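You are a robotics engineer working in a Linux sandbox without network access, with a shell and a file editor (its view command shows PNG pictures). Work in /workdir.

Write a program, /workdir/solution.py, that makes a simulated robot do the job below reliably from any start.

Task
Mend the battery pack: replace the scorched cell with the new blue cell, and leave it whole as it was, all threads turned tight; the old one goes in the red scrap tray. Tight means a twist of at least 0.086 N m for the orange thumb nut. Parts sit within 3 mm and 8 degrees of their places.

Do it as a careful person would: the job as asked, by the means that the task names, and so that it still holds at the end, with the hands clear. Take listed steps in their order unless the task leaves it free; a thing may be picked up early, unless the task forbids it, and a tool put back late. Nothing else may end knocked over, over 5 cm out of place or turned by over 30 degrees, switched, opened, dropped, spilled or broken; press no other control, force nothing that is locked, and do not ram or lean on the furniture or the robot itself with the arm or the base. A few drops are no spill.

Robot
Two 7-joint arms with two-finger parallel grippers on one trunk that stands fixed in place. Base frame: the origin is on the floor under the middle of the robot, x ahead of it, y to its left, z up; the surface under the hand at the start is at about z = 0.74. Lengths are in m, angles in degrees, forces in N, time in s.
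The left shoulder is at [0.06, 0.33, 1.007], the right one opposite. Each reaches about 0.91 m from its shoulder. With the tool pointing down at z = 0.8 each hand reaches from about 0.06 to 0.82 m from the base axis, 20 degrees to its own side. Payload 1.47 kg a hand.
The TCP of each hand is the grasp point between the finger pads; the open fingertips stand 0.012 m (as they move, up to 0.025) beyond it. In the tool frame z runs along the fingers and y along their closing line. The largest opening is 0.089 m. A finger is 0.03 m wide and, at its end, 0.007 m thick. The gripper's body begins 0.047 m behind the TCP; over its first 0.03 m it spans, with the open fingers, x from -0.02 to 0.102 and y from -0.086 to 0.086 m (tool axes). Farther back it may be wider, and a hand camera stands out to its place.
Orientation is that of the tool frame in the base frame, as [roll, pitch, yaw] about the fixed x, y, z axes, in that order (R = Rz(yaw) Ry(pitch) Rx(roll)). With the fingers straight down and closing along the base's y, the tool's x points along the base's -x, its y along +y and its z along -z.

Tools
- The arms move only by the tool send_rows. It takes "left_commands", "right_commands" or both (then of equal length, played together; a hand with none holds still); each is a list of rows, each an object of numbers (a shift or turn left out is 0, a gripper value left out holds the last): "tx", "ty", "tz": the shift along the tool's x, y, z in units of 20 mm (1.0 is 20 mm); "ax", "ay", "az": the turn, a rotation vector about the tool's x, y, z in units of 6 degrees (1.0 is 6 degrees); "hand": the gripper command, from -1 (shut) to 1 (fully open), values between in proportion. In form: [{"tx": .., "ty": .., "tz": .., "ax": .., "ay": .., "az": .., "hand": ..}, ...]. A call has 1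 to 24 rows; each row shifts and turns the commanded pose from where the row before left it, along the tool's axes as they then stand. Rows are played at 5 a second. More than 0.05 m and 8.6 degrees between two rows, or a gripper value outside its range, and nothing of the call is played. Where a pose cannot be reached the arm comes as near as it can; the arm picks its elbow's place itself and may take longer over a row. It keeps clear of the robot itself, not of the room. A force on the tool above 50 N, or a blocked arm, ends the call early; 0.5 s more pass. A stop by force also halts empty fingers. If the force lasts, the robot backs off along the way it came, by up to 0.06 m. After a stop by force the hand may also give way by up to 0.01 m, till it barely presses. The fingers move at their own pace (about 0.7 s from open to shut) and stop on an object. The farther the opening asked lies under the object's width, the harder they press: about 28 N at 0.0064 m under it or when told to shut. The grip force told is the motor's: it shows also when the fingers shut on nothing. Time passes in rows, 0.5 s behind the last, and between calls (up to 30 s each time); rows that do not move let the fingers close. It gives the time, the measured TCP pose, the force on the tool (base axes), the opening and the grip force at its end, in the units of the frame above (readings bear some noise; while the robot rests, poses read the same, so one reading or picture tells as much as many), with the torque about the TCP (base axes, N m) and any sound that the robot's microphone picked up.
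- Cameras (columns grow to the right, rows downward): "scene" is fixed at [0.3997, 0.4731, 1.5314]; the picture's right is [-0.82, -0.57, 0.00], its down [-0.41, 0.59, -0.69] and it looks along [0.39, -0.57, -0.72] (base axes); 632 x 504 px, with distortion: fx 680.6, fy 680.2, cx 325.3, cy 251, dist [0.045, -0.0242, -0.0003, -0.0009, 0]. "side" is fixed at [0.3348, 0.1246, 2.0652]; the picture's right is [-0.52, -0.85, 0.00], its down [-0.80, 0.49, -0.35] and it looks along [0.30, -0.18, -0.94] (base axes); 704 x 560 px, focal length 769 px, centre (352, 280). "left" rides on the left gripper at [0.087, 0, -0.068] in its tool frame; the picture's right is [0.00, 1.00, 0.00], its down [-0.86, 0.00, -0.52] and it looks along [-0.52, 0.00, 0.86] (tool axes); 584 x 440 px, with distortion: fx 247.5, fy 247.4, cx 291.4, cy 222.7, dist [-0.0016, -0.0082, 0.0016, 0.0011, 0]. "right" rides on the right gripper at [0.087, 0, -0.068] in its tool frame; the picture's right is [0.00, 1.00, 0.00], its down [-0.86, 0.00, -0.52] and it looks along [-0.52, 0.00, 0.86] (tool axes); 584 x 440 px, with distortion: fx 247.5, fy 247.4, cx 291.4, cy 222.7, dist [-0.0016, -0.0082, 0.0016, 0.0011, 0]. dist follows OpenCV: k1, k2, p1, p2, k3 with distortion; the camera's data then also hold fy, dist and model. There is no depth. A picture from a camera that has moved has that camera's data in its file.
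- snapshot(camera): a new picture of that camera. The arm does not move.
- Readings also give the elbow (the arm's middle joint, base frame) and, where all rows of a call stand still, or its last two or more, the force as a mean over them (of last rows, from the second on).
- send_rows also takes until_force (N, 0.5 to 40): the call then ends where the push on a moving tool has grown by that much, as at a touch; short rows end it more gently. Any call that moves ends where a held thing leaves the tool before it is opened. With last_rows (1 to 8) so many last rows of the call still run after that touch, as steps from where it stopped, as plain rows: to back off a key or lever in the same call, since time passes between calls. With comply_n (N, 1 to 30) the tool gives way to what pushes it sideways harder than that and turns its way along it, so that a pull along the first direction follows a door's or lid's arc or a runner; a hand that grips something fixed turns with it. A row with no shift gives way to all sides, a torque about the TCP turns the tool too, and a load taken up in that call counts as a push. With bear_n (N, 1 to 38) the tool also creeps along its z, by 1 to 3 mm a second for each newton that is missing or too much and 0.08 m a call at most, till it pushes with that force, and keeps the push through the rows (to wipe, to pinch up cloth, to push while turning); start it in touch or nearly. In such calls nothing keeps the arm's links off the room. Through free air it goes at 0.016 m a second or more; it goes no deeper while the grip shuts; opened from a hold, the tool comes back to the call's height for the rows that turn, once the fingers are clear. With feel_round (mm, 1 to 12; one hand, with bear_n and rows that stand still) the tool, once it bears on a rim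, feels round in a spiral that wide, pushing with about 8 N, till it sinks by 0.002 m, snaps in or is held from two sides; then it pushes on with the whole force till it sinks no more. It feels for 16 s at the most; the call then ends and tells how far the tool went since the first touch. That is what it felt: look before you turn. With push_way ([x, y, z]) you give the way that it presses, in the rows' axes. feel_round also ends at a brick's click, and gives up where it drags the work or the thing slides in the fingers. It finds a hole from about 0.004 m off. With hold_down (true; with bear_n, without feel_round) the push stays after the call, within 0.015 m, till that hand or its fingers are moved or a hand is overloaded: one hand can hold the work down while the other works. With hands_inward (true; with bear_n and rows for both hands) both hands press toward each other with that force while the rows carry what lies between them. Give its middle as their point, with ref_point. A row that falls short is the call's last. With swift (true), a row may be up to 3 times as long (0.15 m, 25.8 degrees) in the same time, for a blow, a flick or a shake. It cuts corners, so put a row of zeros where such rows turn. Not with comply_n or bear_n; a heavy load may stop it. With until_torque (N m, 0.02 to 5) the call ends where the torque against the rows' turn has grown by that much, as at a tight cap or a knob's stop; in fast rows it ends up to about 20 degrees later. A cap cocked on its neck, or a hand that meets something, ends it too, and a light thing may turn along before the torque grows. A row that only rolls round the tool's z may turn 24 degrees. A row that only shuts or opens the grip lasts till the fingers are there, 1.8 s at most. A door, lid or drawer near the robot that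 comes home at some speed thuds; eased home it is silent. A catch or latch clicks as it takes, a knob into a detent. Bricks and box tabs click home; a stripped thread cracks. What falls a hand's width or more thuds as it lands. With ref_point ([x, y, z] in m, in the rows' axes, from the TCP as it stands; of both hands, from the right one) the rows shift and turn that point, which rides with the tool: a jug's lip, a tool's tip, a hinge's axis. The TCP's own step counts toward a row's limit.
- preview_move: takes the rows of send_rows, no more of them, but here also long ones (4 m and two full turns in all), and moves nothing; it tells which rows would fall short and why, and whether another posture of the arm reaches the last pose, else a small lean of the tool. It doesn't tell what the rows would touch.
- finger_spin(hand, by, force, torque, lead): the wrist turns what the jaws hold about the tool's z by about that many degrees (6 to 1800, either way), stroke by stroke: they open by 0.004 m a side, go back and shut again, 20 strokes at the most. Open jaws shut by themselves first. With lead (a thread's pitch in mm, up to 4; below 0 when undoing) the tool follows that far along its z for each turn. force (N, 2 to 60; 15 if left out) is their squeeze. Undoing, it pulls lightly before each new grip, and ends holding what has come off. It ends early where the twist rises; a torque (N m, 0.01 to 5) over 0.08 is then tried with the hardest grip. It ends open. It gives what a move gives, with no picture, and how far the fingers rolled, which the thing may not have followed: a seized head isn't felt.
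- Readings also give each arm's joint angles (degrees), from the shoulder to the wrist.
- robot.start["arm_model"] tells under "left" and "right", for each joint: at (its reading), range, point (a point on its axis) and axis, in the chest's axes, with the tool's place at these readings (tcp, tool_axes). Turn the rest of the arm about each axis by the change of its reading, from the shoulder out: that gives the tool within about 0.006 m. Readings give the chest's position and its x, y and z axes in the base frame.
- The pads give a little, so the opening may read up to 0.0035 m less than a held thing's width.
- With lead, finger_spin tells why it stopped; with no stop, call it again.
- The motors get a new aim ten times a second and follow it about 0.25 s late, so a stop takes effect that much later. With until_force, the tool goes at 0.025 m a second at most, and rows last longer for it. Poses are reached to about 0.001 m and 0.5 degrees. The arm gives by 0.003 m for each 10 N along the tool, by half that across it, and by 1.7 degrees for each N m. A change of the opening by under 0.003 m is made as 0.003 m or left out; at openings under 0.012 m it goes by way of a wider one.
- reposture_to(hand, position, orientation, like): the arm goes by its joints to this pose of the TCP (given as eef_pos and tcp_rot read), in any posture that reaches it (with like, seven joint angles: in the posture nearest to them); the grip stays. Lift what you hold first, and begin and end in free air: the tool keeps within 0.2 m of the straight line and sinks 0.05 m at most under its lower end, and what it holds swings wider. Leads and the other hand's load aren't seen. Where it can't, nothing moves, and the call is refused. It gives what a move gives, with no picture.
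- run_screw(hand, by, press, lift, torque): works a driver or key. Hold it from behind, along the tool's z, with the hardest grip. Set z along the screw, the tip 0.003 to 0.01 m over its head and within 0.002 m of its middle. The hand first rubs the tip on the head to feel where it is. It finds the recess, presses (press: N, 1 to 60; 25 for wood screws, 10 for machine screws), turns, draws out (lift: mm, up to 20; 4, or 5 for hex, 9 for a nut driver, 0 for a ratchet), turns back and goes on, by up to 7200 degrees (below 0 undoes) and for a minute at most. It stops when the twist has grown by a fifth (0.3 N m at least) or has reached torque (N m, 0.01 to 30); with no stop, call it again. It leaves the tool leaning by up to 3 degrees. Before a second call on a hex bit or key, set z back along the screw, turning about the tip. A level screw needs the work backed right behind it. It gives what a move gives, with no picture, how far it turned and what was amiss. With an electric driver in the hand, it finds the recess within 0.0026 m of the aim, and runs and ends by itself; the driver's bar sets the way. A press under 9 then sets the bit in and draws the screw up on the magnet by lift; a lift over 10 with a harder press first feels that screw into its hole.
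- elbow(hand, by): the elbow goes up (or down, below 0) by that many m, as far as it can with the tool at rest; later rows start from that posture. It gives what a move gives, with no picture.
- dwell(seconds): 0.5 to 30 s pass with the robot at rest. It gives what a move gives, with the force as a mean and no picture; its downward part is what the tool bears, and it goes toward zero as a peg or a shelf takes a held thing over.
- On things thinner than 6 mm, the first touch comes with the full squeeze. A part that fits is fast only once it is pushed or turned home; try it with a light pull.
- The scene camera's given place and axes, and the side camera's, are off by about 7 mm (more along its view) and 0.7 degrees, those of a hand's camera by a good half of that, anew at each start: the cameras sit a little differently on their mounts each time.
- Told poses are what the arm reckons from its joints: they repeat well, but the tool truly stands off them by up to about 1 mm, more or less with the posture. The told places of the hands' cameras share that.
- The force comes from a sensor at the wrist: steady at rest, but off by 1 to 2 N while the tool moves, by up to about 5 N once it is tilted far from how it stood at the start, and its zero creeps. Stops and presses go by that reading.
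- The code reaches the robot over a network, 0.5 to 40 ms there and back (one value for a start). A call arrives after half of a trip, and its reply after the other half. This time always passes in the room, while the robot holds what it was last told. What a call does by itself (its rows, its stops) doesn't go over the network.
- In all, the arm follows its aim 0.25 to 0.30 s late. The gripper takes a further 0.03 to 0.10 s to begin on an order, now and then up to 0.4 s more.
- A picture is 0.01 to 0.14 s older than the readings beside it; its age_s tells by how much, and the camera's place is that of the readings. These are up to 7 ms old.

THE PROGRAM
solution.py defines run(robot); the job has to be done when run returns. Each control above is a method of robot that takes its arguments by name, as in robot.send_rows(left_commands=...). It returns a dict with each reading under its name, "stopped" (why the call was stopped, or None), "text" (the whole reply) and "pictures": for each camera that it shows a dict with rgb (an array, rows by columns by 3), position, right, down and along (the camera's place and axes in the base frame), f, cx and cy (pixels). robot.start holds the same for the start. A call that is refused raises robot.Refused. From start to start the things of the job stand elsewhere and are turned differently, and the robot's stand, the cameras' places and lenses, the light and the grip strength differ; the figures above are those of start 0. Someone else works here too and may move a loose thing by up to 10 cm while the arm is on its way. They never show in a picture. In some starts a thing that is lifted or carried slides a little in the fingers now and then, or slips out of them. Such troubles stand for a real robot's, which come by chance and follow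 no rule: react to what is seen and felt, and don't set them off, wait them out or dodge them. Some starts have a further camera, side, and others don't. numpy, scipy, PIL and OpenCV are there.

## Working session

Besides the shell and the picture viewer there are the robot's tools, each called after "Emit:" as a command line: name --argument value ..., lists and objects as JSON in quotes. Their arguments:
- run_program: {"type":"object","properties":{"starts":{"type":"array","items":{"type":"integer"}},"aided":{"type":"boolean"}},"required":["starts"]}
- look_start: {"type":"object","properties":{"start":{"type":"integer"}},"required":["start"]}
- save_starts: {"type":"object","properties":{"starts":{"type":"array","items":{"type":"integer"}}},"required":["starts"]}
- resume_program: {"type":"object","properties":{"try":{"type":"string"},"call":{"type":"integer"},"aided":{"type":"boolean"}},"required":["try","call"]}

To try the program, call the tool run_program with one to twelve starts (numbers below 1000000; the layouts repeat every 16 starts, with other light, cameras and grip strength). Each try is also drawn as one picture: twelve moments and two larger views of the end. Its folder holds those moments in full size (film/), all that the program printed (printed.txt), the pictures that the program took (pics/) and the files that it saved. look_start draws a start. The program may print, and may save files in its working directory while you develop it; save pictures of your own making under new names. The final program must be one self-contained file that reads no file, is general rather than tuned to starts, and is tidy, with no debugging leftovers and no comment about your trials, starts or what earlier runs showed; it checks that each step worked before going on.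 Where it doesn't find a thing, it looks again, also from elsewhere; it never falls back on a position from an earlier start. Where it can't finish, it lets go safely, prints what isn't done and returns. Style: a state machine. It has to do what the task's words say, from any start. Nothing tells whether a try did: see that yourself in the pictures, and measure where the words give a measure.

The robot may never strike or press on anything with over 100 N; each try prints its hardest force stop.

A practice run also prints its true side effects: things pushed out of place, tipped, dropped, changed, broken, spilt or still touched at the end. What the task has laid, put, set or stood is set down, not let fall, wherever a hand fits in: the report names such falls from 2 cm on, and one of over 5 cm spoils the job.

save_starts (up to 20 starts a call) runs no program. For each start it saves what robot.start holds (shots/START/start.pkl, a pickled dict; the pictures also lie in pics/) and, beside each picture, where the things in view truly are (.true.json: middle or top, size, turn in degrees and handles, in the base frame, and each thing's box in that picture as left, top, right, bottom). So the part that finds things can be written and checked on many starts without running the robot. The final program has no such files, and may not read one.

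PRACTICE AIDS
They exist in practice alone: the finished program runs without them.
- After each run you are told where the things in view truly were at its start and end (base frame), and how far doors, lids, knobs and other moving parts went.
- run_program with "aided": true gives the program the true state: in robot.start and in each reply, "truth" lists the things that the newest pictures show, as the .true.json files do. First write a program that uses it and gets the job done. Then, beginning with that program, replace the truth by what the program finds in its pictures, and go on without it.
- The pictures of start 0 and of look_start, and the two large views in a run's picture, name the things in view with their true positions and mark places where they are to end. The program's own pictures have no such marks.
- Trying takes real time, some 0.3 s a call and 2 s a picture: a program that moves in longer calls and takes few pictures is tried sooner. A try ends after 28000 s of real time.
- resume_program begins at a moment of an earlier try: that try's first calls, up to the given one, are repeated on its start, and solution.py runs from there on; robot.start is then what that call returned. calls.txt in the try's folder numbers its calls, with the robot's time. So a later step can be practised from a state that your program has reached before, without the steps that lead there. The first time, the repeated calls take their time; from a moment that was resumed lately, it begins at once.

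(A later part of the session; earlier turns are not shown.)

```bash
cd /workdir; sed -n 1,340p src/d_job.py
```

```text
# ------------------------------------------------------------------------------ workbench

class Bench:
    """What is known of the table and the things on it, and the looking that keeps it true."""

    def __init__(self, robot):
        self.arms = [Arm(robot, "left"), Arm(robot, "right")]
        self.holder, self.scrap = make_holder(), make_scrap_tray()
        self.cover, self.board = make_cover(), make_board()
        self.nuts = [make_nut(-STUD_X), make_nut(STUD_X)]
        self.new_cell, self.old_cell = make_new_cell(), make_old_cell()
        self.parts = [self.cover, self.board, *self.nuts, self.old_cell, self.new_cell]
        self.grid = map_grid(WORK_AREA)
        self.bare = np.zeros(self.grid.shape[:2], bool)     # where the bare mat has been seen

    def use(self, arm):
        for other in self.arms:
            if other is not arm:
                other.stand_by()
        return arm

    def nearest_arm(self, pose):
        return min(self.arms, key=lambda arm: apart(pose, frame(arm.shoulder)))

    def pose_of(self, thing):
        if thing.place is Place.PACK:
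            return self.holder.pose @ thing.seat
        for arm in self.arms:
            if arm.held is thing:
                return arm.pose @ arm.grasp
        return thing.pose

    def lose(self, part, why):
        """Note that a part has to be searched for; returns the setback to raise."""
        part.pose, part.place = self.pose_of(part), Place.LOST
        return Setback(f"the {part.name} {why}")

    def load(self, pose, but=None):
        """Boxes round what the holder carries, were it at `pose`."""
        boxes = placed(pose, self.holder.boxes[1:])
        for part in self.parts:
            if part.place is Place.PACK and part is not but:
                boxes += placed(pose @ part.seat, part.boxes)
        return boxes

    def standing(self, but=None):
        """Boxes round every known thing on the table."""
        boxes = []
        if but is not self.holder and self.holder.pose is not None:
            boxes += placed(self.holder.pose, self.holder.boxes[:1]) + self.load(self.holder.pose, but)
        for thing in (self.scrap, *self.parts):
            resting = thing.place in (Place.TABLE, Place.SCRAP, Place.ASKEW)
            if resting and thing is not but and thing.pose is not None:
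                boxes += placed(thing.pose, thing.boxes)
        return boxes

    def obstacles(self, but=None):
        return np.vstack([box_points(box) for box in self.standing(but)])

    def in_hand(self, view):
        return [box for arm in self.arms if arm.held is not None and arm.mount is view.mount
                for box in placed(view.tool @ arm.grasp, arm.held.boxes)]

    def fit_standing(self, views, thing, start, reach=6.0):
        """Fit a thing that stands on the table or on a tray's floor."""
        others = self.standing(thing)

        def blockers(pose, view):
            return others + self.in_hand(view) + (self.load(pose) if thing is self.holder else [])

        def slack(height):
            return ON_TABLE + (0.0, 0.0, height, 0.0, 0.0, 0.0)

        if thing in (self.holder, self.scrap):
            trusted = any(arm.calibrated and arm.mount is views[0].mount for arm in self.arms)
            return fit(views, thing.pieces, at_height(start, TABLE), slack(0.0 if trusted else 0.005),
                       blockers, reach)
        loose = fit(views, thing.pieces, start, slack(0.002), blockers, reach).pose
        floor = TABLE + (TRAY_FLOOR if loose[2, 3] > TABLE + TRAY_FLOOR / 2 else 0.0)
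        return fit(views, thing.pieces, at_height(loose, floor), ON_TABLE, blockers, 4.0)

    def spot(self, view, thing):
        """Look for an upright thing in one view, nearest its last place first; notes where it is."""
        def starts():
            blockers = self.standing(thing) + self.in_hand(view)
            if thing.pose is None:
                yield from guesses(view, thing, WORK_AREA, blockers)
                return
            yield thing.pose
            area = [(max(low, middle - 0.15), min(high, middle + 0.15))
                    for middle, (low, high) in zip(thing.pose[:2, 3], WORK_AREA)]
            for pose in sorted(guesses(view, thing, area, blockers), key=lambda pose: apart(pose, thing.pose)):
                yield pose if pose[:2, 0] @ thing.pose[:2, 0] >= 0 else pose @ turn("z", 180.0)

        for start in starts():
            result = self.fit_standing([view], thing, start, reach=10.0)
            if result.holds(support=0.6 if thing is self.scrap else 0.7,
                            visible=0.25 if thing is self.holder else 0.4):
                thing.pose = result.pose
                return True
        return False

    def seated_at(self, views, part):
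        """Where a part is that sits on or a little over its seat in the pack, or None."""
        seat = self.holder.pose @ part.seat
        others = [box for other in self.parts if other.place is Place.PACK and other is not part
                  and other.seat[2, 3] + other.height > part.seat[2, 3] + part.height
                  for box in placed(self.pose_of(other), other.boxes)]
        slack = np.array([0.002, 0.002, 0.005, 0.01, 0.01, 0.01])
        results = [fit(views, part.pieces, raised(seat, rise), slack, lambda pose, view: others, 5.0)
                   for rise in (0.0, THREAD_LENGTH)]
        result = max(results, key=lambda result: result.support)
        return result.pose if result.holds(support=0.5) and apart(result.pose, seat) < 0.003 else None

    def stations(self, arm):
        """Poses from which an arm's camera takes in its side of the table."""
        spots = ((0.40, 0.18, -160.0), (0.58, 0.14, -160.0), (0.56, 0.30, -110.0), (0.50, 0.10, 100.0))
        return [arm.drawn_in(hand_pose((x, y * arm.sign, 1.04), heading * arm.sign))
                for x, y, heading in spots]

    def look_from(self, arm, pose):
        self.use(arm).travel(arm.drawn_in(pose))
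        if arm.held is None and arm.opening < MAX_OPENING - 0.003:
            arm.fingers(MAX_OPENING)
        return arm.look()

    def search(self, thing):
        """Look for an upright thing from above its last place, then all over the table."""
        arms = [arm for arm in self.arms if arm.held is not None] or self.arms
        plan = [(arm, pose) for arm in arms for pose in self.stations(arm)]
        if thing.pose is not None:
            arm = arms[0] if len(arms) == 1 else self.nearest_arm(thing.pose)
            plan[:0] = [(arm, hand_pose((*thing.pose[:2, 3], SEARCH_HEIGHT), heading * arm.sign))
                        for heading in (-160.0, -70.0, 100.0)]
        if not any(self.spot(self.look_from(arm, pose), thing) for arm, pose in plan):
            raise Setback(f"the {thing.name} can't be found")

    def calibrate(self, arm):
        """Find how the camera sits on the hand from views all round the closed pack."""
        start = at_height(self.holder.pose, TABLE)
        rounds = zip(np.linspace(-158.0, 134.0, 7) * arm.sign, (0.97, 0.91, 0.94, 0.91, 0.94, 0.91, 0.93))
        views = [self.look_from(arm, hand_pose((*start[:2, 3], height), heading) @ frame((0.015, 0.0, 0.0)))
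                 for heading, height in rounds]
        pieces = self.holder.pieces + [Piece(transform(nut.seat, nut.body), "orange") for nut in self.nuts]
        for reach in (16.0, 4.0):
            result = fit(views, pieces, start, ON_TABLE,
                         lambda pose, view: placed(pose @ self.cover.seat, self.cover.boxes),
                         reach, calibrate=True)
            start = result.pose
            for view in views:
                view.mount = result.mount
        if not result.holds():
            self.search(self.holder)
            raise Setback("the views of the pack don't agree")
        self.holder.pose, arm.mount, arm.calibrated = result.pose, result.mount, True
        return views

    def mat_evidence(self, view):
        return evidence(view, np.where(view.masks["mat"], 1.0, -1.0), self.grid, TABLE,
                        self.standing() + self.in_hand(view))

    def room_at(self, points):
        """The width of bare mat round some points."""
        room = cv2.distanceTransform(np.pad(self.bare, 1).astype(np.uint8), cv2.DIST_L2, 3)[1:-1, 1:-1]
        cells = np.round((points[:, :2] - self.grid[0, 0]) / MAP_STEP).astype(int)
        cells = np.clip(cells, 0, np.array(room.shape) - 1)
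        return room[cells[:, 0], cells[:, 1]].min(initial=100.0) * MAP_STEP

    def check_grasp(self, arm, view):
        """Measure how the held thing sits in the fingers now; it may have slid down or pitched."""
        thing, (shift, pitch) = arm.held, arm.held.play
        pads = frame(transform(view.tool, (0.0, 0.0, PAD_MIDDLE))) @ turn("z", arm.heading(view.tool))
        slack = np.array([shift, 0.0005, 0.004, 0.005, pitch, 0.005]) + 2e-5

        def attempt(slide, lean):
            start = nudged(view.tool @ arm.grasp, np.array([0.0, 0.0, -slide, 0.0, lean, 0.0]), pads)
            return fit([view], thing.pieces, start, slack, reach=7.0, pivot=pads)

        result = attempt(0.0, 0.0)
        if not result.holds(support=0.75):
            tries = [attempt(slide, lean) for slide in np.arange(-0.004, min(thing.height, 0.03), 0.004)
                     for lean in {-2 * pitch, 0.0, 2 * pitch}]
            result = max([result, *tries], key=lambda result: result.support)
        if result.holds(support=0.45):
            arm.grasp = inverse(view.tool) @ result.pose


class Finder:
    """Finds a part that got away, however it has landed."""

    def __init__(self, bench):
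        self.bench = bench

    def look_round(self, point, height):
        arm = self.bench.nearest_arm(frame(point))
        x, y = max(point[0], 0.36), np.clip(point[1], 0.17 - SIDE_LIMIT, SIDE_LIMIT - 0.17)
        headings = (np.array([-150.0, -60.0, 30.0, 120.0]) + RANDOM.uniform(-10.0, 10.0)) * arm.sign
        if abs(arm.heading(arm.pose) - headings[-1]) < abs(arm.heading(arm.pose) - headings[0]):
            headings = headings[::-1]
        self.bench.use(arm).rise_to(height)
        return [self.bench.look_from(arm, hand_pose((x, y, height), heading) @ frame((0.05, 0.0, 0.0)))
                for heading in headings]

    def candidates(self, views, part, radius):
        """Rough poses that fit the views, the likeliest first."""
        matcher = Silhouettes(views, part, self.bench.standing(part))
        poses = [matcher.best_pose(seed) for seed in matcher.seeds(part.pose[:3, 3], radius, count=4)]
        merits = [matcher.agreement(pose) - 0.6 * max(0.0, matcher.agreement(pose, scale=1.5))
                  - 0.5 * apart(pose, part.pose) for pose in poses]
        return [poses[i] for i in np.argsort(merits)[::-1][:2] if matcher.agreement(poses[i]) > 0.2]

    def rough_poses(self, part):
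        bench = self.bench
        views = self.look_round(transform(part.pose, part.middle), SEARCH_HEIGHT)
        if apart(part.pose, bench.holder.pose) < 0.2:
            any(bench.spot(view, bench.holder) for view in views)
        yield from self.candidates(views, part, radius=0.25)
        views += [bench.look_from(arm, pose) for arm in bench.arms for pose in bench.stations(arm)]
        yield from self.candidates(views, part, radius=1.0)

    def right_way_round(self, matcher, pose, part):
        """Of the poses with about the same silhouette, the one that the part is really in."""
        flips = [pose @ frame(part.middle) @ turn(axis, angle) @ frame(-part.middle)
                 for axis, angle in (("x", 0.0), ("x", 180.0), ("y", 180.0), ("z", 180.0))]
        middle = transform(pose, [part.middle])
        under = [corners([box])[:, 2].max() for box in matcher.known if box.colour is not None
                 and any(box_distance(box, middle - np.outer(np.arange(0.0, 0.02, 0.004), UP)) == 0.0)]
        floor = max([height for height in under if height < middle[0, 2]], default=TABLE + TRAY_FLOOR / 2)

        def merit(flip):
            if part.marks is not None:
                looks = matcher.marks_show(flip)
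            else:
                looks = matcher.agreement(flip) - 30.0 * abs(transform(flip, part.points)[:, 2].min() - floor)
            return looks + 1e-3 * flip[:3, 0] @ part.pose[:3, 0]

        return max(flips, key=merit)

    def measure(self, views, part, rough):
        """The part's exact pose, from close views round a rough one, or None."""
        known = self.bench.standing(part)
        matcher = Silhouettes(views, part, known)
        pose = self.right_way_round(matcher, matcher.best_pose(transform(rough, part.middle)), part)
        result = fit(views, [Piece(part.body, part.colour)], pose, np.repeat([0.005, 0.1], 3), lambda pose, view: known,
                     reach=6.0, pivot=frame(transform(pose, part.middle)))
        sharp = result.holds(support=0.45)
        if matcher.agreement(pose) < (0.3 if sharp else 0.6):
            return None
        pose = self.right_way_round(matcher, result.pose, part) if sharp else pose
        gap = transform(pose, part.points)[:, 2].min() - TABLE
        return raised(pose, -gap) if gap < 0.0025 else pose

    def place_of(self, part, pose):
        bench, upright = self.bench, np.radians(tilt_of(pose)) * max(part.length, part.height) < 0.005
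        if part.seat is not None and upright:
            seat = bench.holder.pose @ part.seat
            square = part.round or abs(pose[:3, 1] @ seat[:3, 0]) < 0.03
            rise = pose[2, 3] - seat[2, 3] - (THREAD_LENGTH if part in bench.nuts else 0.0)
            if square and apart(pose, seat) < 0.003 and rise < 0.003:
                return Place.PACK
        if part is bench.old_cell:
            inside = np.abs(transform(inverse(bench.scrap.pose) @ pose, part.points)[:, :2]).max(axis=0)
            if np.all(inside < (bench.scrap.length / 2, bench.scrap.width / 2)):
                return Place.SCRAP
        return Place.TABLE if upright and pose[2, 3] < TABLE + TRAY_FLOOR + 0.003 else Place.ASKEW

    def find(self, part):
        for rough in self.rough_poses(part):
            height = max(0.91, transform(rough, part.points)[:, 2].max() + 0.09)
            pose = self.measure(self.look_round(transform(rough, part.middle), height), part, rough)
            if pose is not None:
                part.place = self.place_of(part, pose)
                part.pose = frame(pose[:3, 3]) @ turn("z", yaw_of(pose)) if part.place is Place.TABLE else pose
                return
        raise Setback(f"the {part.name} can't be found")


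# -------------------------------------------------------------------------------- handling

Grip = namedtuple("Grip", "cost tool span top")


def stance(thing, grasp, top=UP):
    """A held thing's pose when it rests over the origin, `top` up, with the hand's heading 0."""
    across = (grasp[1, :3] @ top) * top - grasp[1, :3]
    across /= np.linalg.norm(across)
    axes = np.array([np.cross(across, top), across, top])
    return frame(-np.r_[(axes @ thing.middle)[:2], (thing.points @ top).min()], axes)


def turns_left(thing, top):
    """How many quarter turns in the fingers make a thing upright from having `top` up."""
    if abs(top[2]) > 0.5:
        return 0 if top[2] > 0.0 else 2
    return 1 if thing.round or abs(top[0]) > 0.5 else 2


def closing_frames(thing, pose):
    """Turns of a thing's own frame that bring y across two of its opposite sides."""
    spins = [turn("x", angle) for angle in (0.0, 90.0, 180.0, 270.0)]
    if not thing.round:
        return spins
    level = turn("z", np.degrees(np.arctan2(pose[2, 1], pose[2, 0])))
    return [level @ spin for spin in spins + [turn("z", angle) for angle in range(15, 360, 15)]]


def righting_grips(thing, pose):
    """Grips on a thing as it lies, each with a side that pitching the hand can then bring on top.
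    The cheap ones hold well, near its middle, and bring it nearest to upright."""
    core = box_points(thing.boxes[0], (0.008, 0.008, 0.005))
    if thing.round:     # the pads touch a rod only along a line
        core = np.outer(np.linspace(*np.unique(thing.body[:, 2]), 30), UP)
    middle = transform(pose, thing.middle)
    body, core = (transform(pose, points) - middle for points in (thing.points, core))
    radius = max(thing.length, thing.height) / 2 + 0.015
    pads = lattice(np.arange(-radius, radius, 0.002), [0.0], np.arange(-radius, radius, 0.002))
    shifts = pads - PAD_MIDDLE * UP

    def awkward(pitch):
        return 0.15 * ((pitch - 15.0) / 60.0) ** 4 + 0.001 * abs(pitch)

    for spin, pitch in product(closing_frames(thing, pose), range(-30, 76, 15)):
        across = (pose @ spin)[:3, 1]
        span = np.ptp(body @ across)
        if abs(across[2]) > 0.6 or span > MAX_OPENING - 0.006:
            continue
        heading, roll = np.degrees([np.arctan2(across[0], -across[1]), -np.arcsin(across[2])])
        axes = hand_pose(middle, heading, pitch, roll)[:3, :3]
        hand = corners(hand_boxes(span)) @ axes.T
        x, z = np.unique(np.round(core @ axes[:, ::2], 4), axis=0).T[:, None] - shifts.T[::2, :, None]
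        inset = np.minimum(0.015 - np.abs(x), np.minimum(fingertip(span) - z, z + 0.010))
        hold = inset.clip(0.0, 0.004).sum(axis=1)
        hold /= hold.max()

        def overhang(up):
            return (body @ up).min() + 0.001 - (hand @ up).min() - shifts @ axes.T @ up

        costs = 0.5 * (1.0 - hold) + 2.0 * np.linalg.norm(pads, axis=1) + awkward(pitch) + 0.3 * abs(across[2])
        costs[(hold < 0.1) | (z.min(axis=1) < -0.030) | (overhang(UP) > 0.0)] = np.inf
```

```bash
cd /workdir; sed -n 340,700p src/d_job.py
```

```text
        costs[(hold < 0.1) | (z.min(axis=1) < -0.030) | (overhang(UP) > 0.0)] = np.inf
        for top in (sign * spin[:3, axis] for axis in (0, 2) for sign in (1.0, -1.0)):
            up, turns = pose[:3, :3] @ top, turns_left(thing, top)
            final_pitch = np.degrees(np.arctan2(up @ axes[:, 0], -up @ axes[:, 2]))
            if -32.0 < final_pitch < 77.0:
                gap = overhang(up).clip(0.0)    # left under the thing when the hand meets the table
                total = costs + turns + awkward(final_pitch) + 15.0 * gap + RANDOM.uniform(0, 0.08, len(gap))
                total[gap > (0.008 if thing.round and turns else 0.0)] = np.inf
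                yield from (Grip(total[i], frame(middle + axes @ shifts[i], axes), span, top)
                            for i in np.argsort(total)[:3 if thing.round else 20] if np.isfinite(total[i]))


class Handler:
    """Picking things up, setting them down and fitting them into the pack."""

    def __init__(self, bench):
        self.bench = bench

    def grips(self, thing, pose, pitch):
        """The tool poses that grip a thing standing at `pose`."""
        in_row = thing.place is Place.PACK and thing not in self.bench.nuts
        pads = (0.0, 0.0, thing.grip_height + 0.0003 * pitch - PAD_MIDDLE)
        return [pose @ hand_pose(pads, heading, pitch) @ frame((0.0, 0.0, -PAD_MIDDLE))
                for heading in range(0, 360, 15 if thing.round and not in_row else 180)]

    def choose_grip(self, thing, onward):
        """The arm and the grip, in the thing's frame, that suit both ends of its way best.

        `onward(arm, grasp)` tells the stretch needed where the thing is to go."""
        bench, pose = self.bench, self.bench.pose_of(thing)
        obstacles, choices = bench.obstacles(thing), []
        for pitch in (0.0, 10.0, 20.0) if thing in (bench.new_cell, bench.old_cell) else (0.0,):
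            for tool in self.grips(thing, pose, pitch):
                room = 0.02 if thing.place is Place.PACK else clearance(tool, thing.opening, obstacles)
                for arm in bench.arms:
                    if room > 0.002 and arm.reaches(tool, MAX_STRETCH + 0.012):
                        there = onward(arm, inverse(tool) @ pose)
                        cost = (max(arm.stretch(tool), there, 0.56) + 10 * max(0.0, there - MAX_STRETCH)
                                + 0.002 * pitch + 4 * max(0.0, 0.02 - room) + 0.01 * arm.stretch(tool)
                                + 0.00002 * abs(arm.sign * arm.heading(tool) + 120.0))
                        choices.append((cost, arm, inverse(pose) @ tool))
        if not choices:
            thing.pose, thing.place = pose, Place.ASKEW
            raise Setback(f"the {thing.name} can't be gripped in the usual way where it stands")
        return min(choices, key=lambda choice: choice[0])[1:]

    def pack_vantage(self, arm, tool):
        """A pose beside the pack, near the tool pose given, with the plate in plain view."""
        pose = self.bench.holder.pose
        across = pose[:3, 1] * np.sign(pose[:3, 1] @ (arm.shoulder - pose[:3, 3]))
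        aside = 0.075 if arm.held is None or arm.held.round else 0.14
        position = (*(pose[:3, 3] + aside * across)[:2], max(arm.carry_height(tool), 0.92))
        poses = [hand_pose(position, yaw_of(pose) + side) for side in (0.0, 180.0)]
        return arm.drawn_in(min(poses, key=lambda pose: abs(arm.heading(pose) - arm.heading(tool))
                                + 1000 * (not arm.reaches(pose, 1.0))))

    def close_in(self, arm, target, tool_for):
        """Look at a standing thing from two sides, ending at the pose `tool_for()` over it.

        Returns the last view, or None if the thing wasn't where it was expected."""
        bench, before, tool = self.bench, target.pose, tool_for()
        if target is bench.holder:
            vantage = self.pack_vantage(arm, tool)
        else:
            heading, height = arm.heading(tool), max(arm.carry_height(tool), tool[2, 3] + 0.04)
            vantage = arm.drawn_in(hand_pose((*tool[:2, 3], height), heading - np.sign(heading) * 70.0))
        arm.travel(vantage)
        views = [arm.look()]
        if not bench.spot(views[0], target):
            if target in bench.parts:
                raise bench.lose(target, "isn't standing where it was")
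            bench.search(target)
            return None
        if apart(target.pose, before) > 0.02:
            return None
        if arm.held is not None:
            bench.check_grasp(arm, views[0])
        arm.travel(arm.drawn_in(tool_for()))
        views.append(arm.look())
        result = bench.fit_standing(views, target, target.pose)
        if not result.holds(support=0.55):
            return None
        target.pose = result.pose
        return views[1]

    def view_pack(self, arm):
        """Look at the pack from where the hand is and from beside it; returns the two views."""
        bench = self.bench
        for _ in range(3):
            before, views = bench.holder.pose, [arm.look()]
            arm.travel(self.pack_vantage(arm, arm.pose))
            views.append(arm.look())
            if not bench.spot(views[1], bench.holder):
                bench.search(bench.holder)
            if apart(bench.holder.pose, before) < 0.005:
                break
        return views

    def rise_over_seat(self, views, part):
        """How far over its seat a part is seen to sit; it counts as lost if it isn't there."""
        pose = self.bench.seated_at(views, part)
        if pose is None:
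            raise self.bench.lose(part, "doesn't show in its place")
        return pose[2, 3] - self.bench.pose_of(part)[2, 3]

    def over(self, tool, thing):
        """A tool pose lifted until the fingertips are clear of a thing, or of the pack's studs."""
        top = transform(self.bench.pose_of(thing), thing.points)[:, 2].max()
        if thing.place is Place.PACK:
            top = TABLE + STUD_TOP + 0.005
        return raised(tool, top + 0.015 - transform(tool, corners(hand_boxes(0.018)))[:, 2].min())

    def descend(self, arm, tool, thing):
        """Lower the open fingers round a thing; returns whether they got there."""
        hover = self.over(tool, thing)
        arm.move(raised(hover, -0.008))
        arm.feel(tool, force=4.0)
        if arm.pose[2, 3] - tool[2, 3] > 0.002:
            arm.move(hover, step=0.01)
            return False
        return True

    def reach_for(self, thing, onward=lambda arm, grasp: 0.0):
        """Bring a hand's open fingers round an upright thing; returns the arm."""
        bench = self.bench
        target = bench.holder if thing.place is Place.PACK else thing
        for _ in range(4):
            arm, grip = self.choose_grip(thing, onward)
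            bench.use(arm).fingers(thing.opening)
            if (self.close_in(arm, target, lambda: self.over(bench.pose_of(thing) @ grip, thing))
                    and self.descend(arm, bench.pose_of(thing) @ grip, thing)):
                return arm
        raise bench.lose(thing, "can't be got between the fingers")

    def grip(self, arm, thing, span=None):
        """Shut the fingers on a thing and check that it is between them."""
        opening = arm.opening
        arm.fingers(0.0)
        arm.span = arm.opening
        if abs(arm.span - (span or thing.width)) > 0.004:
            arm.fingers(opening)
            raise self.bench.lose(thing, "isn't between the fingers")

    def hold(self, arm, thing, top=UP):
        """Note that the gripped thing now goes with the hand, centred and squared by the fingers."""
        pose = self.bench.pose_of(thing)
        if thing.place is not Place.ASKEW:
            flipped = not thing.round and pose[:2, 0] @ arm.pose[:2, 0] < 0
            pose = frame(pose[:3, 3]) @ turn("z", arm.heading(arm.pose) + 180.0 * flipped)
        arm.grasp = inverse(arm.pose) @ pose
        arm.grasp[1, 3] -= transform(arm.grasp, thing.middle)[1]
        arm.held, arm.top, thing.place = thing, top, Place.HAND

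    def lift(self, arm, *waypoints):
        """Lift the thing just gripped without forcing it; if it sticks, put it back."""
        thing, start = arm.held, arm.pose
        for goal in waypoints:
            if all(arm.feel(goal, force=6.0) for _ in range(3)):
                arm.feel(start, force=3.0)
                self.let_go(arm, Place.LOST)
                raise Setback(f"the {thing.name} doesn't come free")

    def take(self, thing, onward=lambda arm, grasp: 0.0):
        """Pick an upright thing up from the table or out of the pack; returns the arm."""
        in_pack = thing.place is Place.PACK
        arm = self.reach_for(thing, onward)
        self.grip(arm, thing)
        self.hold(arm, thing)
        self.lift(arm, raised(arm.pose, STUD_TOP + 0.006 - thing.seat[2, 3] if in_pack else 0.02))
        if in_pack:
            self.bench.check_grasp(arm, arm.look())
        return arm

    def choose_righting_grip(self, thing):
        bench = self.bench
        obstacles = bench.obstacles(thing)
        for grip in sorted(righting_grips(thing, thing.pose), key=lambda grip: grip.cost):
            arms = [arm for arm in bench.arms
                    if arm.reaches(grip.tool) and arm.reaches(at_height(grip.tool, SEARCH_HEIGHT), 1.0)]
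            opening = min(grip.span + 0.012, MAX_OPENING)
            if (arms and np.abs(transform(grip.tool, corners(hand_boxes(opening)))[:, 1]).max() < SIDE_LIMIT
                    and clearance(grip.tool, opening, obstacles) > 0.002):
                return min(arms, key=lambda arm: arm.stretch(grip.tool)), grip, opening
        raise bench.lose(thing, "lies where no hand can get at it")

    def take_askew(self, thing):
        """Pick a thing up as it lies, level it and lift it clear; returns the arm."""
        bench, pose = self.bench, thing.pose
        arm, grip, opening = self.choose_righting_grip(thing)
        hover = self.over(grip.tool, thing)
        bench.use(arm).rise_to(SEARCH_HEIGHT)
        arm.travel(arm.drawn_in(at_height(hover, SEARCH_HEIGHT)))
        arm.fingers(opening)
        arm.move(hover, step=0.025)
        if Silhouettes([arm.look()], thing, bench.standing(thing)).agreement(pose) < -0.1:
            raise bench.lose(thing, "has moved")
        if not self.descend(arm, grip.tool, thing):
            raise bench.lose(thing, "can't be got between the fingers")
        self.grip(arm, thing, grip.span)
        self.hold(arm, thing, grip.top)
        side = pose[:3, np.abs(pose[2, :3]).argmax()]
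        lean = np.cross(side * np.sign(side[2]), UP) * (not thing.round)
        level = nudged(pose, np.r_[0.0, 0.0, 0.0, lean], frame(transform(pose, thing.middle)))
        level = raised(level, (transform(pose, thing.points) - transform(level, thing.points))[:, 2].max() + 0.003)
        rise = 0.02
        if apart(pose, bench.holder.pose) < 0.09:
            rise = max(rise, TABLE + STUD_TOP + 0.006 - transform(level, thing.points)[:, 2].min())
        tool = level @ inverse(pose) @ arm.pose
        self.lift(arm, tool, raised(tool, rise))
        return arm

    def lower(self, arm, tool, beyond=0.006, step=0.003):
        """Lower the hand until what it holds is borne; returns how far above `tool` that is."""
        for _ in range(3):
            before = arm.pose[2, 3]
            touched = arm.feel(raised(tool, -beyond), 3.0, step)
            gap = arm.pose[2, 3] - tool[2, 3]
            if not touched or gap < 0.002 or before - arm.pose[2, 3] < 0.001:
                break
        return gap

    def let_go(self, arm, place):
        """Open the fingers and lift them clear."""
        thing = arm.held
        thing.pose, thing.place, arm.held = arm.pose @ arm.grasp, place, None
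        arm.fingers(min(arm.span + thing.opening - thing.width, MAX_OPENING))
        arm.move(arm.drawn_in(self.over(arm.pose, thing)), step=0.012)

    def set_down(self, arm, pose, place):
        """Set the held thing down at a pose and see that it stays there."""
        bench, thing, upright = self.bench, arm.held, arm.top[2] > 0.5
        arm.travel(arm.drawn_in(raised(pose @ inverse(arm.grasp), 0.03)))
        bench.check_grasp(arm, arm.look())
        tool = pose @ inverse(arm.grasp)
        arm.move(raised(tool, 0.014), step=0.01)
        self.lower(arm, tool, beyond=0.012, step=0.0015)
        self.let_go(arm, place)
        thing.pose = pose
        if not upright or not bench.spot(arm.look(), thing):
            thing.place = Place.LOST

    def parking_spot(self, arm, arms):
        """A bare spot near the pack for the held thing, where all the arms given get at it."""
        bench, thing = self.bench, arm.held
        obstacles = bench.obstacles(thing)
        hand = np.vstack([box_points(box, (0.02, 0.02, 0.02)) for box in hand_boxes(arm.span)])
        resting = stance(thing, arm.grasp, arm.top)
        wish = bench.holder.pose[:2, 3] + (-0.15, 0.10 * arm.sign)
        spots = bench.grid[::8, ::8][bench.bare[::8, ::8]]
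        spots = spots[np.argsort(np.linalg.norm((spots - wish) * (1.8, 1.0), axis=1))][:500]
        headings = (-150.0, -90.0, 90.0, -30.0) if thing.round else (-90.0, 90.0, -155.0, -30.0)
        for margin, (x, y), heading in product((1.0, 0.5), spots, headings):
            pose = frame((x, y, TABLE)) @ turn("z", heading * arm.sign) @ resting
            tool, box = pose @ inverse(arm.grasp), placed(pose, thing.boxes)[0]
            above = hand_pose((x, y, TABLE + 0.05), 0.0)
            if (x > 0.32 and arm.reaches(tool, 0.60) and all(each.stretch(above) < 0.60 for each in arms)
                    and box_distance(box, obstacles).min() > 0.05 * margin
                    and clearance(tool, arm.span + 0.02, obstacles) > 0.015 * margin
                    and bench.room_at(box_points(box)) > 0.03 * margin):
                low = transform(tool, hand)
                if bench.room_at(low[low[:, 2] < TABLE + 0.025]) > 0.0:
                    return pose
        raise Setback(f"there is no room on the table for the {thing.name}")

    def park(self, arm, arms=None):
        """Set the held thing down on a bare spot of the table."""
        bench, thing = self.bench, arm.held
        for _ in range(3):
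            pose = self.parking_spot(arm, arms or [arm])
            tool = pose @ inverse(arm.grasp)
            arm.travel(at_height(tool, arm.carry_height(tool)))
            view = arm.look()
            bench.check_grasp(arm, view)
            taken = cv2.erode((bench.mat_evidence(view) < -0.5).astype(np.uint8), np.ones((5, 5), np.uint8))
            bench.bare &= (taken == 0) | (np.linalg.norm(bench.grid - pose[:2, 3], axis=-1) > 0.11)
            if bench.room_at(transform(pose, box_points(thing.boxes[0]))) > 0.012:
                break
        self.set_down(arm, pose, Place.TABLE)

    def take_to(self, thing, onward):
        """Pick a thing up with a hand that reaches where it is to go, by way of the table if need be."""
        arm = self.take(thing, onward)
        if onward(arm, arm.grasp) > MAX_STRETCH + 0.012:
            self.park(arm, self.bench.arms)
            if thing.place is not Place.TABLE:
                raise Setback(f"the {thing.name} didn't stay where it was put")
            arm = self.take(thing, onward)
        return arm

    def seat_pose(self, arm, thing, grasp, lift=0.0):
        """The tool pose that brings a thing, held as `grasp`, to its seat in the pack."""
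        seat = raised(self.bench.holder.pose @ thing.seat, lift)
        if thing in self.bench.nuts:
            poses = [frame(seat[:3, 3]) @ turn("z", -150.0 * arm.sign) @ stance(thing, grasp)]
        elif thing.round:
            poses = [seat @ turn("z", side) @ stance(thing, grasp) for side in (0.0, 180.0)]
        else:
            poses = [seat]
        return min((pose @ inverse(grasp) for pose in poses),
                   key=lambda tool: round(arm.stretch(tool), 3) + 10 * (not arm.reaches(tool, 1.0))
                   + 1e-6 * arm.sign * arm.heading(tool))

    def install(self, thing, mouth, lift=0.0):
        """Fetch a thing and lower it onto its seat; `mouth` is the height, over that, at which it
        meets its guide. Returns the arm, still holding it."""
        bench, clear = self.bench, STUD_TOP + 0.006 - thing.seat[2, 3] - lift

        def onward(arm, grasp):
            tool = self.seat_pose(arm, thing, grasp)
            return arm.stretch(tool) if arm.reaches(tool, 1.0) else 1.0

        def tool_at(height, shift=(0.0, 0.0)):
            return frame((*shift, 0.0)) @ self.seat_pose(arm, thing, arm.grasp, lift + height)

        arm = self.take_to(thing, onward)
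        for shift in ((0.0, 0.0), (0.0, 0.0), (0.001, 0.0), (-0.001, 0.0), (0.0, 0.001), (0.0, -0.001)):
            view = self.close_in(arm, bench.holder, lambda: tool_at(clear))
            if view is None:
                continue
            bench.check_grasp(arm, view)
            arm.move(tool_at(clear, shift))
            if clear - mouth > 0.012:
                arm.feel(tool_at(mouth + 0.005, shift), force=3.0)
            gap = self.lower(arm, tool_at(0.0, shift))
            if 0.0025 < gap < mouth + 0.003:
                arm.play([{"tx": 0.0}] * 15, bear_n=4.0, comply_n=1.0)
                gap = self.lower(arm, at_height(arm.pose, tool_at(0.0)[2, 3]))
            if gap <= 0.0025:
                return arm
            arm.feel(raised(arm.pose, clear - gap), force=8.0)
        raise Setback(f"the {thing.name} doesn't go onto its seat")
```

```bash
cd /workdir; cat src/e_fsm.py; cat build.sh dev/hook.py dev/drop.py tmp/o1.py dev/rec.sh
```

```text
# --------------------------------------------------------------------------- state machine

class State(Enum):
    SURVEY = "finding the pack"
    CALIBRATE = "calibrating the hand cameras"
    UNDO_NUT = "taking the thumb nuts off"
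    LIFT_COVER = "lifting the cover off"
    LIFT_BOARD = "lifting the contact board off"
    INSPECT_CELLS = "finding the scorched cell"
    SCRAP_CELL = "putting the scorched cell in the scrap tray"
    FIT_CELL = "fitting the new cell"
    FIT_BOARD = "refitting the contact board"
    FIT_COVER = "refitting the cover"
    FIT_NUT = "putting the thumb nuts back on"
    TIGHTEN_NUT = "tightening the thumb nuts"
    CHECK = "checking the mended pack"
    DONE = "done"
    # These come between the steps above whenever a part is astray.
    EMPTY_HAND = "setting a part down"
    FIND_PART = "looking for a part"
    RIGHT_PART = "standing a part up again"


class Job:
    """Each state has a method of its name; those of the job's steps return the next step."""

    VISITS_PER_STATE = 16
    STROKE = 240.0
    STROKES_PER_THREAD = THREAD_LENGTH / THREAD_PITCH * 360.0 / STROKE
    SNUG, TIGHT, AMPLY_TIGHT = 0.04, 0.092, 0.11    # N m; 0.086 is asked for

    def __init__(self, robot):
        self.robot = robot
        self.bench = Bench(robot)
        self.handler, self.finder = Handler(self.bench), Finder(self.bench)
        self.views = {}
        self.tight = []

    def run(self):
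        step, visits = State.SURVEY, Counter()
        while step is not State.DONE:
            state = self.interruption() or step
            visits[state, step] += 1
            if visits[state, step] > self.VISITS_PER_STATE:
                self.give_up(step)
                return
            try:
                step = getattr(self, state.name.lower())() or step
            except (Setback, self.robot.Refused) as setback:
                print(f"Setback while {state.value}: {setback}.")
        print("The pack is mended and the scorched cell is in the scrap tray.")

    def parts_in(self, place):
        return [part for part in self.bench.parts if part.place is place]

    def interruption(self):
        for place, state in ((Place.HAND, State.EMPTY_HAND), (Place.LOST, State.FIND_PART),
                             (Place.ASKEW, State.RIGHT_PART)):
            if self.parts_in(place):
                return state
        return None

    def give_up(self, step):
        for arm in self.bench.arms:
            try:
                if arm.held is not None:
                    self.handler.park(arm)
                arm.stand_by()
            except (Setback, self.robot.Refused) as setback:
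                print(f"While letting go: {setback}.")
        states = list(State)
        left = states[states.index(step):states.index(State.DONE)]
        print("Not done: " + "; ".join(state.value for state in left) + ".")

    def empty_hand(self):
        self.handler.park(next(arm for arm in self.bench.arms if arm.held is not None))

    def find_part(self):
        self.finder.find(self.parts_in(Place.LOST)[0])

    def right_part(self):
        self.handler.park(self.handler.take_askew(self.parts_in(Place.ASKEW)[0]))

    def survey(self):
        bench = self.bench
        for arm in bench.arms:
            self.views[arm] = [bench.look_from(arm, pose) for pose in bench.stations(arm)[:2]]
        if not any(bench.spot(view, bench.holder) for arm in bench.arms[::-1] for view in self.views[arm]):
            bench.search(bench.holder)
        return State.CALIBRATE

    def calibrate(self):
        bench, views = self.bench, []
        for arm in bench.arms[::-1]:
            if not arm.calibrated:
                self.views[arm] += bench.calibrate(arm)
        for arm in bench.arms:
            for view in self.views[arm]:
                view.mount = arm.mount
                views.append(view)
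                bench.bare |= bench.mat_evidence(view) > 0.5
        bench.bare = cv2.morphologyEx(bench.bare.astype(np.uint8), cv2.MORPH_CLOSE, np.ones((3, 3))) > 0
        for thing in (bench.new_cell, bench.scrap):
            if not any(bench.spot(view, thing) for view in views):
                bench.search(thing)
        return State.UNDO_NUT

    def regrip(self, arm, nut, way):
        """Turn the open hand back to the start of a stroke and grip a nut on its axis; `way` is 1
        to do it up and -1 to undo it. Returns the twist that the sensor reads with no load."""
        ends = np.array([-150.0, -150.0 + self.STROKE]) * arm.sign
        position = self.bench.pose_of(nut)[:3, 3] + (nut.grip_height + 0.7 * THREAD_LENGTH) * UP
        tool = hand_pose(position, way * max(way * ends))
        arm.fingers(nut.opening)
        back = arm.heading(arm.pose) - arm.heading(tool)
        if abs(back) > 8.0:
            arm.roll(back)
        arm.move(tool)
        idle = arm.twist_after(0.0)
        self.handler.grip(arm, nut)
        return idle

    def stroke(self, arm, nut, way):
        self.regrip(arm, nut, way)
        arm.roll(way * self.STROKE, feed=way * self.STROKE / 360.0 * THREAD_PITCH)

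    def careful_stroke(self, arm, nut):
        """Do a nut up in small steps, and stop before the twist turns the whole pack or the pads
        slip far. Returns the twist that the nut has taken three times."""
        idle, twists, turned = self.regrip(arm, nut, 1), [0.0] * 3, 0.0
        while turned < self.STROKE - 10.0:
            step = 3.0 if max(twists[-4:]) > self.SNUG else 10.0
            twists.append(arm.twist_after(step) - idle)
            turned += step
            firm = sorted(twists)[-3]
            if firm >= self.AMPLY_TIGHT or np.sum(np.array(twists) > 0.07) >= 14:
                break
        return firm

    def leave_nut(self, arm, nut):
        """Lift the hand off a nut; returns how far over its seat the nut is seen to stand."""
        arm.fingers(nut.opening)
        arm.move(arm.drawn_in(raised(arm.pose, 0.03)), step=0.012)
        return self.handler.rise_over_seat(self.handler.view_pack(arm), nut)

    def undo_nut(self):
        bench, handler = self.bench, self.handler
        mounted = [nut for nut in bench.nuts if nut.place is Place.PACK]
        if not mounted:
            return State.LIFT_COVER
        nut = mounted[0]
        arm = handler.reach_for(nut)
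        for strokes in range(1, 20):
            self.stroke(arm, nut, -1)
            if strokes > self.STROKES_PER_THREAD + 0.5:
                handler.hold(arm, nut)
                arm.grasp = inverse(hand_pose((nut.grip_height - 0.001) * UP, 0.0))
                if not arm.feel(raised(arm.pose, 0.016), force=3.5, step=0.002):
                    handler.park(arm)
                    return State.UNDO_NUT
                arm.held, nut.place = None, Place.PACK
        self.leave_nut(arm, nut)
        raise Setback("the thumb nut doesn't come off")

    def lift_cover(self):
        if self.bench.cover.place is not Place.PACK:
            return State.LIFT_BOARD
        self.handler.park(self.handler.take(self.bench.cover))
        return State.LIFT_COVER

    def lift_board(self):
        if self.bench.board.place is not Place.PACK:
            return State.INSPECT_CELLS
        self.handler.park(self.handler.take(self.bench.board))
        return State.LIFT_BOARD

    def cell_tops(self):
        """The brightness of each socket's cell top, seen from over the open pack."""
        bench = self.bench
        arm = bench.nearest_arm(bench.holder.pose)
        view = bench.look_from(arm, hand_pose((*bench.holder.pose[:2, 3], 0.92), -155.0 * arm.sign))
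        if not bench.spot(view, bench.holder):
            bench.search(bench.holder)
            raise Setback("the pack has moved")
        caps = [transform(bench.holder.pose @ frame((x, 0.0, PLATE_TOP)), rod(0.011, 0.064, 0.064))
                for x in SOCKETS_X]
        if not view.sees(np.vstack(caps)).all():
            raise Setback("the cells aren't all in view")
        return np.array([np.median(view.values(view.image[..., 1], cap)) for cap in caps])

    def inspect_cells(self):
        bench, tops = self.bench, self.cell_tops()
        darkest, next_darkest = np.sort(tops)[:2]
        if darkest > 0.65 * next_darkest:
            raise Setback("no cell stands out as scorched")
        bench.old_cell.seat = bench.new_cell.seat = frame((SOCKETS_X[tops.argmin()], 0.0, PLATE_TOP))
        bench.old_cell.place = Place.PACK
        del bench.holder.boxes[1 + tops.argmin()]
        return State.SCRAP_CELL

    def scrap_pose(self, arm, grasp):
        """The tool pose that stands the held cell in the scrap tray, as near its middle as it reaches."""
        choices, tool = [], stance(self.bench.old_cell, grasp) @ inverse(grasp)
        for x, y, heading in product((0.0, -0.03, 0.03), (0.0, -0.018, 0.018), range(-150, 135, 30)):
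            spot = frame(transform(self.bench.scrap.pose, (x, y, TRAY_FLOOR))) @ turn("z", heading * arm.sign)
            cost = max(arm.stretch(spot @ tool), 0.60) + 0.5 * np.hypot(x, y) + 1e-5 * heading
            choices.append((cost, spot @ tool))
        return min(choices, key=lambda choice: choice[0])[1]

    def scrap_cell(self):
        bench, handler, cell = self.bench, self.handler, self.bench.old_cell
        if cell.place is Place.SCRAP:
            return State.FIT_CELL
        arm = handler.take_to(cell, lambda arm, grasp: arm.stretch(self.scrap_pose(arm, grasp)))
        for _ in range(4):
            if handler.close_in(arm, bench.scrap, lambda: raised(self.scrap_pose(arm, arm.grasp), 0.06)):
                handler.set_down(arm, self.scrap_pose(arm, arm.grasp) @ arm.grasp, Place.SCRAP)
                return State.SCRAP_CELL
        raise Setback("the scrap tray can't be made out")

    def fit_cell(self):
        bench, handler, cell = self.bench, self.handler, self.bench.new_cell
        if cell.place is not Place.PACK:
            handler.let_go(handler.install(cell, mouth=0.0135), Place.PACK)
        tops = self.cell_tops()
        if tops.min() < 0.65 * np.median(tops):
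            raise bench.lose(cell, "doesn't show in its socket")
        return State.FIT_BOARD

    def refit(self, part, mouth):
        handler = self.handler
        if part.place is not Place.PACK:
            arm = handler.install(part, mouth)
            handler.let_go(arm, Place.PACK)
            if handler.rise_over_seat(handler.view_pack(arm), part) > 0.002:
                handler.take(part)
                raise Setback(f"the {part.name} isn't down on its seat")

    def fit_board(self):
        self.refit(self.bench.board, mouth=0.030)
        return State.FIT_COVER

    def fit_cover(self):
        self.refit(self.bench.cover, mouth=0.019)
        return State.FIT_NUT

    def fit_nut(self):
        loose = [nut for nut in self.bench.nuts[::-1] if nut.place is not Place.PACK]
        if not loose:
            return State.TIGHTEN_NUT
        nut = loose[0]
        arm = self.handler.install(nut, mouth=0.010, lift=THREAD_LENGTH)
        arm.held, nut.place = None, Place.PACK
        for _ in range(int(self.STROKES_PER_THREAD) - 1):
            self.stroke(arm, nut, 1)
        if self.leave_nut(arm, nut) > 0.7 * THREAD_LENGTH:
            raise Setback("the thumb nut hasn't run down its thread")
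        return State.FIT_NUT

    def tighten_nut(self):
        if any(nut.place is not Place.PACK for nut in self.bench.nuts):
            return State.FIT_NUT
        loose = [nut for nut in self.bench.nuts if nut not in self.tight]
        if not loose:
            return State.CHECK
        nut = loose[0]
        arm = self.handler.reach_for(nut)
        for _ in range(12):
            twist = self.careful_stroke(arm, nut)
            if twist >= self.TIGHT:
                break
        if self.leave_nut(arm, nut) > 0.003 or twist < self.TIGHT:
            raise Setback("the thumb nut doesn't come tight")
        self.tight.append(nut)
        return State.TIGHTEN_NUT

    def check(self):
        for arm in self.bench.arms:
            arm.stand_by()
        return State.DONE


def run(robot):
    Job(robot).run()
#!/bin/bash
cd /workdir
cat src/a_geometry.py src/b_vision.py src/c_arm.py src/d_job.py src/e_fsm.py > solution.py
[ "$1" = final ] || cat dev/hook.py "$@" >> solution.py
python -c "import ast;ast.parse(open('solution.py').read())" && wc -l solution.py


# ===== development hook (not part of the final program) =====
import pickle as _pickle, sys as _sys, time as _time, traceback as _tb
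np.set_printoptions(precision=2, suppress=True, linewidth=200)
_TL = []; _LOG = None; _TRUTH = []; _N = [0, 0]; _CTX = []
def _log(*a):
    print(*a, file=_LOG); _LOG.flush()
def _stack():
    f = _sys._getframe(2); out = []
    while f:
        n = f.f_code.co_name
        if not n.startswith(('_', '<')) and n not in ('run', 'play', 'call'): out.append(n)
        if n == 'run': break
        f = f.f_back
    return '/'.join(out[::-1])
class _Proxy:
    def __init__(s, robot): s._r = robot; s.start = robot.start; s.Refused = robot.Refused; s._last = robot.start
    def __getattr__(s, name):
        def call(**k):
            r = getattr(s._r, name)(**k); _N[0] += 1
            if 'truth' in r and r['truth']: _TRUTH[:] = r['truth']
            if name == 'snapshot':
                if SAVE:
                    side = k['camera']; arm = [a for a in _JOB.bench.arms if a.side == side][0]
                    d = dict(r); d['tag'] = _stack(); d['state'] = {a: b for a, b in s._last.items() if a not in ('pictures', 'truth')}
                    d['mount'] = arm.mount; d['grasp'] = arm.grasp if arm.held else None; d['held'] = arm.held.name if arm.held else None
                    d['things'] = [(t.name, t.place.name, t.pose, t.seat) for t in [_JOB.bench.holder, _JOB.bench.scrap] + _JOB.bench.parts]
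                    _pickle.dump(d, open('snap%03d_%s.pkl' % (_N[1], d['tag'].split('/')[0]), 'wb'))
                _TL.append((_N[0], s._last['time'], [(t['name'], t['centre'], t['yaw'], t['tilt']) for t in r.get('truth', []) if 'foot_top_z' in t and 'shirt' not in t['name'] and 'leaflet' not in t['name']])); _pickle.dump(_TL, open('truth.pkl', 'wb'))
                _log('#%d SNAP %d %s' % (_N[0], _N[1], _stack())); _N[1] += 1
                for arm in _JOB.bench.arms:
                    if arm.held is not None and _TRUTH: _log('   HELD', arm.held.name, _true(arm.held, arm.pose @ arm.grasp, arm.pose))
            elif 'left_eef_pos' in r:
                s._last = r; h = 'left' if 'left_commands' in k or k.get('hand') == 'left' else 'right'
                o = {a: b for a, b in k.items() if 'commands' not in a}
                err = ''
                if _CTX: err = 'err %s' % ((np.array(r[h + '_eef_pos']) - _CTX.pop()[:3, 3]) * 1e3); _CTX.clear()
                ex = ' '.join(l[:70] for l in r['text'].split('\n') if not l.startswith(('left', 'right', 'chest', 'time')) or 'sound' in l)
                _log('#%d t%.0f %s %s n%d %s %s %s F%s Mz%s w%s g%s %s %s %s' % (_N[0], r['time'], h[0], _stack(), len(k.get(h + '_commands', [])), r[h + '_eef_pos'], r[h + '_tcp_rot'], err, r[h + '_contact_force'], r[h + '_moment'][2], r[h + '_gripper_width'], r[h + '_grip_force'], o or '', ex, 'q=' + ','.join('%d' % q for q in r[h + '_joint angles'])) + ' ey=%.2f' % r[h + '_elbow'][1])
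            return r
        return call
def _true(thing, pose, tool=None):
    key = {'new cell': 'blue cell'}.get(thing.name, thing.name)
    c = [t for t in _TRUTH if key in t['name'] and 'foot_top_z' in t]
    if not c: return ''
    mid = transform(pose, (0, 0, thing.height / 2 if thing.name != 'cell holder' else 0.0555))
    t = min(c, key=lambda t: np.linalg.norm(np.array(t['centre']) - mid))
    if tool is not None: return 'true-believed (tool axes) %s tilt %s yaw %.1f' % ((t['centre'] - mid) @ tool[:3, :3] * 1e3, t['tilt'], 0 if thing.round else (yaw_of(pose) - t['yaw'] + 90) % 180 - 90)
    return 'TRUE-ERR %s yaw %.1f tilt %s' % ((mid - t['centre']) * 1e3, 0 if thing.round else (yaw_of(pose) - t['yaw'] + 90) % 180 - 90, t['tilt'])
def _wrap(cls, name, after=None, before=None):
    f = getattr(cls, name)
    def _w(*a, **k):
        b = before(*a, **k) if before else None
        r = f(*a, **k)
        if after: after(r, b, *a, **k)
        return r
    setattr(cls, name, _w)
_wrap(Arm, 'rows_to', before=lambda s, goal, step: _CTX.append(goal))
_wrap(Bench, 'fit_standing', after=lambda r, b, s, views, thing, *a, **k: _log('   fit', thing.name, len(views), 'sup %.2f vis %.2f' % (r.support, r.visible), np.round(r.pose[:3, 3] * 1e3, 1), 'yaw %.1f' % yaw_of(r.pose), _true(thing, r.pose)))
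_wrap(Bench, 'check_grasp', before=lambda s, arm, view: arm.grasp.copy(), after=lambda r, b, s, arm, view: _log('   grasp', arm.held.name, 'change', (arm.grasp - b)[:3, 3] * 1e3, Rotation.from_matrix(arm.grasp[:3, :3] @ b[:3, :3].T).as_rotvec(degrees=True), 'now', arm.grasp[:3, 3] * 1e3, _true(arm.held, view.tool @ arm.grasp)))
_wrap(Bench, 'seated_at', after=lambda r, b, s, views, part: _log('   seated', part.name, None if r is None else ((r - s.holder.pose @ part.seat)[:3, 3] * 1e3, _true(part, r))))
def _ax(pose): return 'x%s z%s' % (pose[:3, 0], pose[:3, 2])
def _tr(part, pose):
    key = {'new cell': 'blue cell'}.get(part.name, part.name)
    c = [t for t in _TRUTH if key in t['name'] and 'foot_top_z' in t]
    if not c: return 'no truth'
    mid = transform(pose, (0, 0, part.height / 2)); t = min(c, key=lambda t: np.linalg.norm(np.array(t['centre']) - mid))
    return 'mid %s err %s tilt %.0f true tilt %s' % (np.round(mid * 1e3), (mid - t['centre']) * 1e3, tilt_of(pose), t['tilt'])
_wrap(Finder, 'candidates', after=lambda r, b, s, views, part, radius: [_log('   cand', part.name, _tr(part, p)) for p in r])
_wrap(Finder, 'measure', after=lambda r, b, s, views, part, rough: _log('   FOUND', part.name, None if r is None else (s.place_of(part, r).name, _tr(part, r), _ax(r))))
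_wrap(Handler, 'choose_righting_grip', after=lambda r, b, s, thing: _log('   RGRIP', thing.name, r[0].side, 'cost %.2f span %.3f top %s pitch %.0f heading %.0f' % (r[1].cost, r[1].span, r[1].top, np.degrees(np.arctan2(r[1].tool[2, 0], -r[1].tool[2, 2])), r[0].heading(r[1].tool)), 'in thing', transform(inverse(thing.pose), r[1].tool[:3, 3]) * 1e3))
_fit0 = fit
def fit(*a, **k):
    r = _fit0(*a, **k)
    if 'pivot' in k or k.get('calibrate') or 'seated_at' in _stack():
        d = inverse(a[0][0].tool) @ r.pose; d0 = inverse(a[0][0].tool) @ a[2]
        _log('      f sup %.2f vis %.2f' % (r.support, r.visible), (d - d0)[:3, 3] * 1e3, Rotation.from_matrix(d[:3, :3] @ d0[:3, :3].T).as_rotvec(degrees=True), 'mount %s' % (r.mount[:3, 3] * 1e3) if k.get('calibrate') else '')
    return r
_si = Setback.__init__
def _init(s, *a): _si(s, *a); _log('!!!! SETBACK', *a)
Setback.__init__ = _init
SAVE = True
def run(robot):
    global _LOG, _JOB
    _LOG = open('log.txt', 'w')
    _JOB = Job(_Proxy(robot))
    try: _JOB.run()
    except Exception:
        _log(_tb.format_exc()); print(_tb.format_exc()[-900:])
    print('calls', _N)

# ===== deliberate drops, to practise the recovery =====
_DROPPED = Counter(); _move0 = Arm.move; _DR = None
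DROP = {'thumb nut': 1, 'cover': 1, 'contact board': 1, 'new cell': 1, 'scorched cell': 1}
PITCHES = (0, 0, 30, 60); WHEN = None
def _move(self, goal, step=0.035):
    global _DR
    if _DR is None: _DR = np.random.default_rng(int(abs(self.robot.start['left_eef_pos'][0]) * 1e4) + int(_time.time()) % 1000)
    t = self.held; st = _stack()
    if t is not None and st.endswith('travel') and 'right_part' not in st and _DROPPED[t] < DROP.get(t.name, 0) and apart(self.pose, goal) > 0.03 and (WHEN is None or any(w in st for w in WHEN)):
        _DROPPED[t] += 1; f = _DR.uniform(0.0, 1.0); p = _DR.choice(PITCHES)
        mid = frame(self.pose[:3, 3] * (1 - f) + goal[:3, 3] * f, self.pose[:3, :3]) @ turn('y', p)
        mid = at_height(mid, max(mid[2, 3], self.carry_height(mid)))
        if not self.reaches(mid): mid = self.drawn_in(mid)
        _log('>>>> DROP', t.name, 'f %.2f pitch %d' % (f, p))
        rows = self.rows_to(mid, step); self.play(rows[:-1] or [{'tx': 0.0}]); rows[-1]['hand'] = 2 * (self.span + 0.01) / MAX_OPENING - 1
        self.play(rows[-1:] + [{'tx': 0.0}]); self.fingers(0.0)
    return _move0(self, goal, step)
Arm.move = _move
DROP = {'thumb nut': 0, 'cover': 1, 'contact board': 1, 'new cell': 1, 'scorched cell': 1}; PITCHES = (0, 0, 30); Job.VISITS_PER_STATE = 7
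#!/bin/bash
for r in /workdir/runs/$1*; do echo "== $(basename $r)"; grep -E "DROP|FOUND|RGRIP|SETBACK|Error|File" $r/log.txt | head -${2:-40} | sed -E "s/ +/ /g; s/['()]//g; s/ x\[.*//; s/ in thing.*//; s/!!!! SETBACK/!!/" | cut -c1-150; done
```

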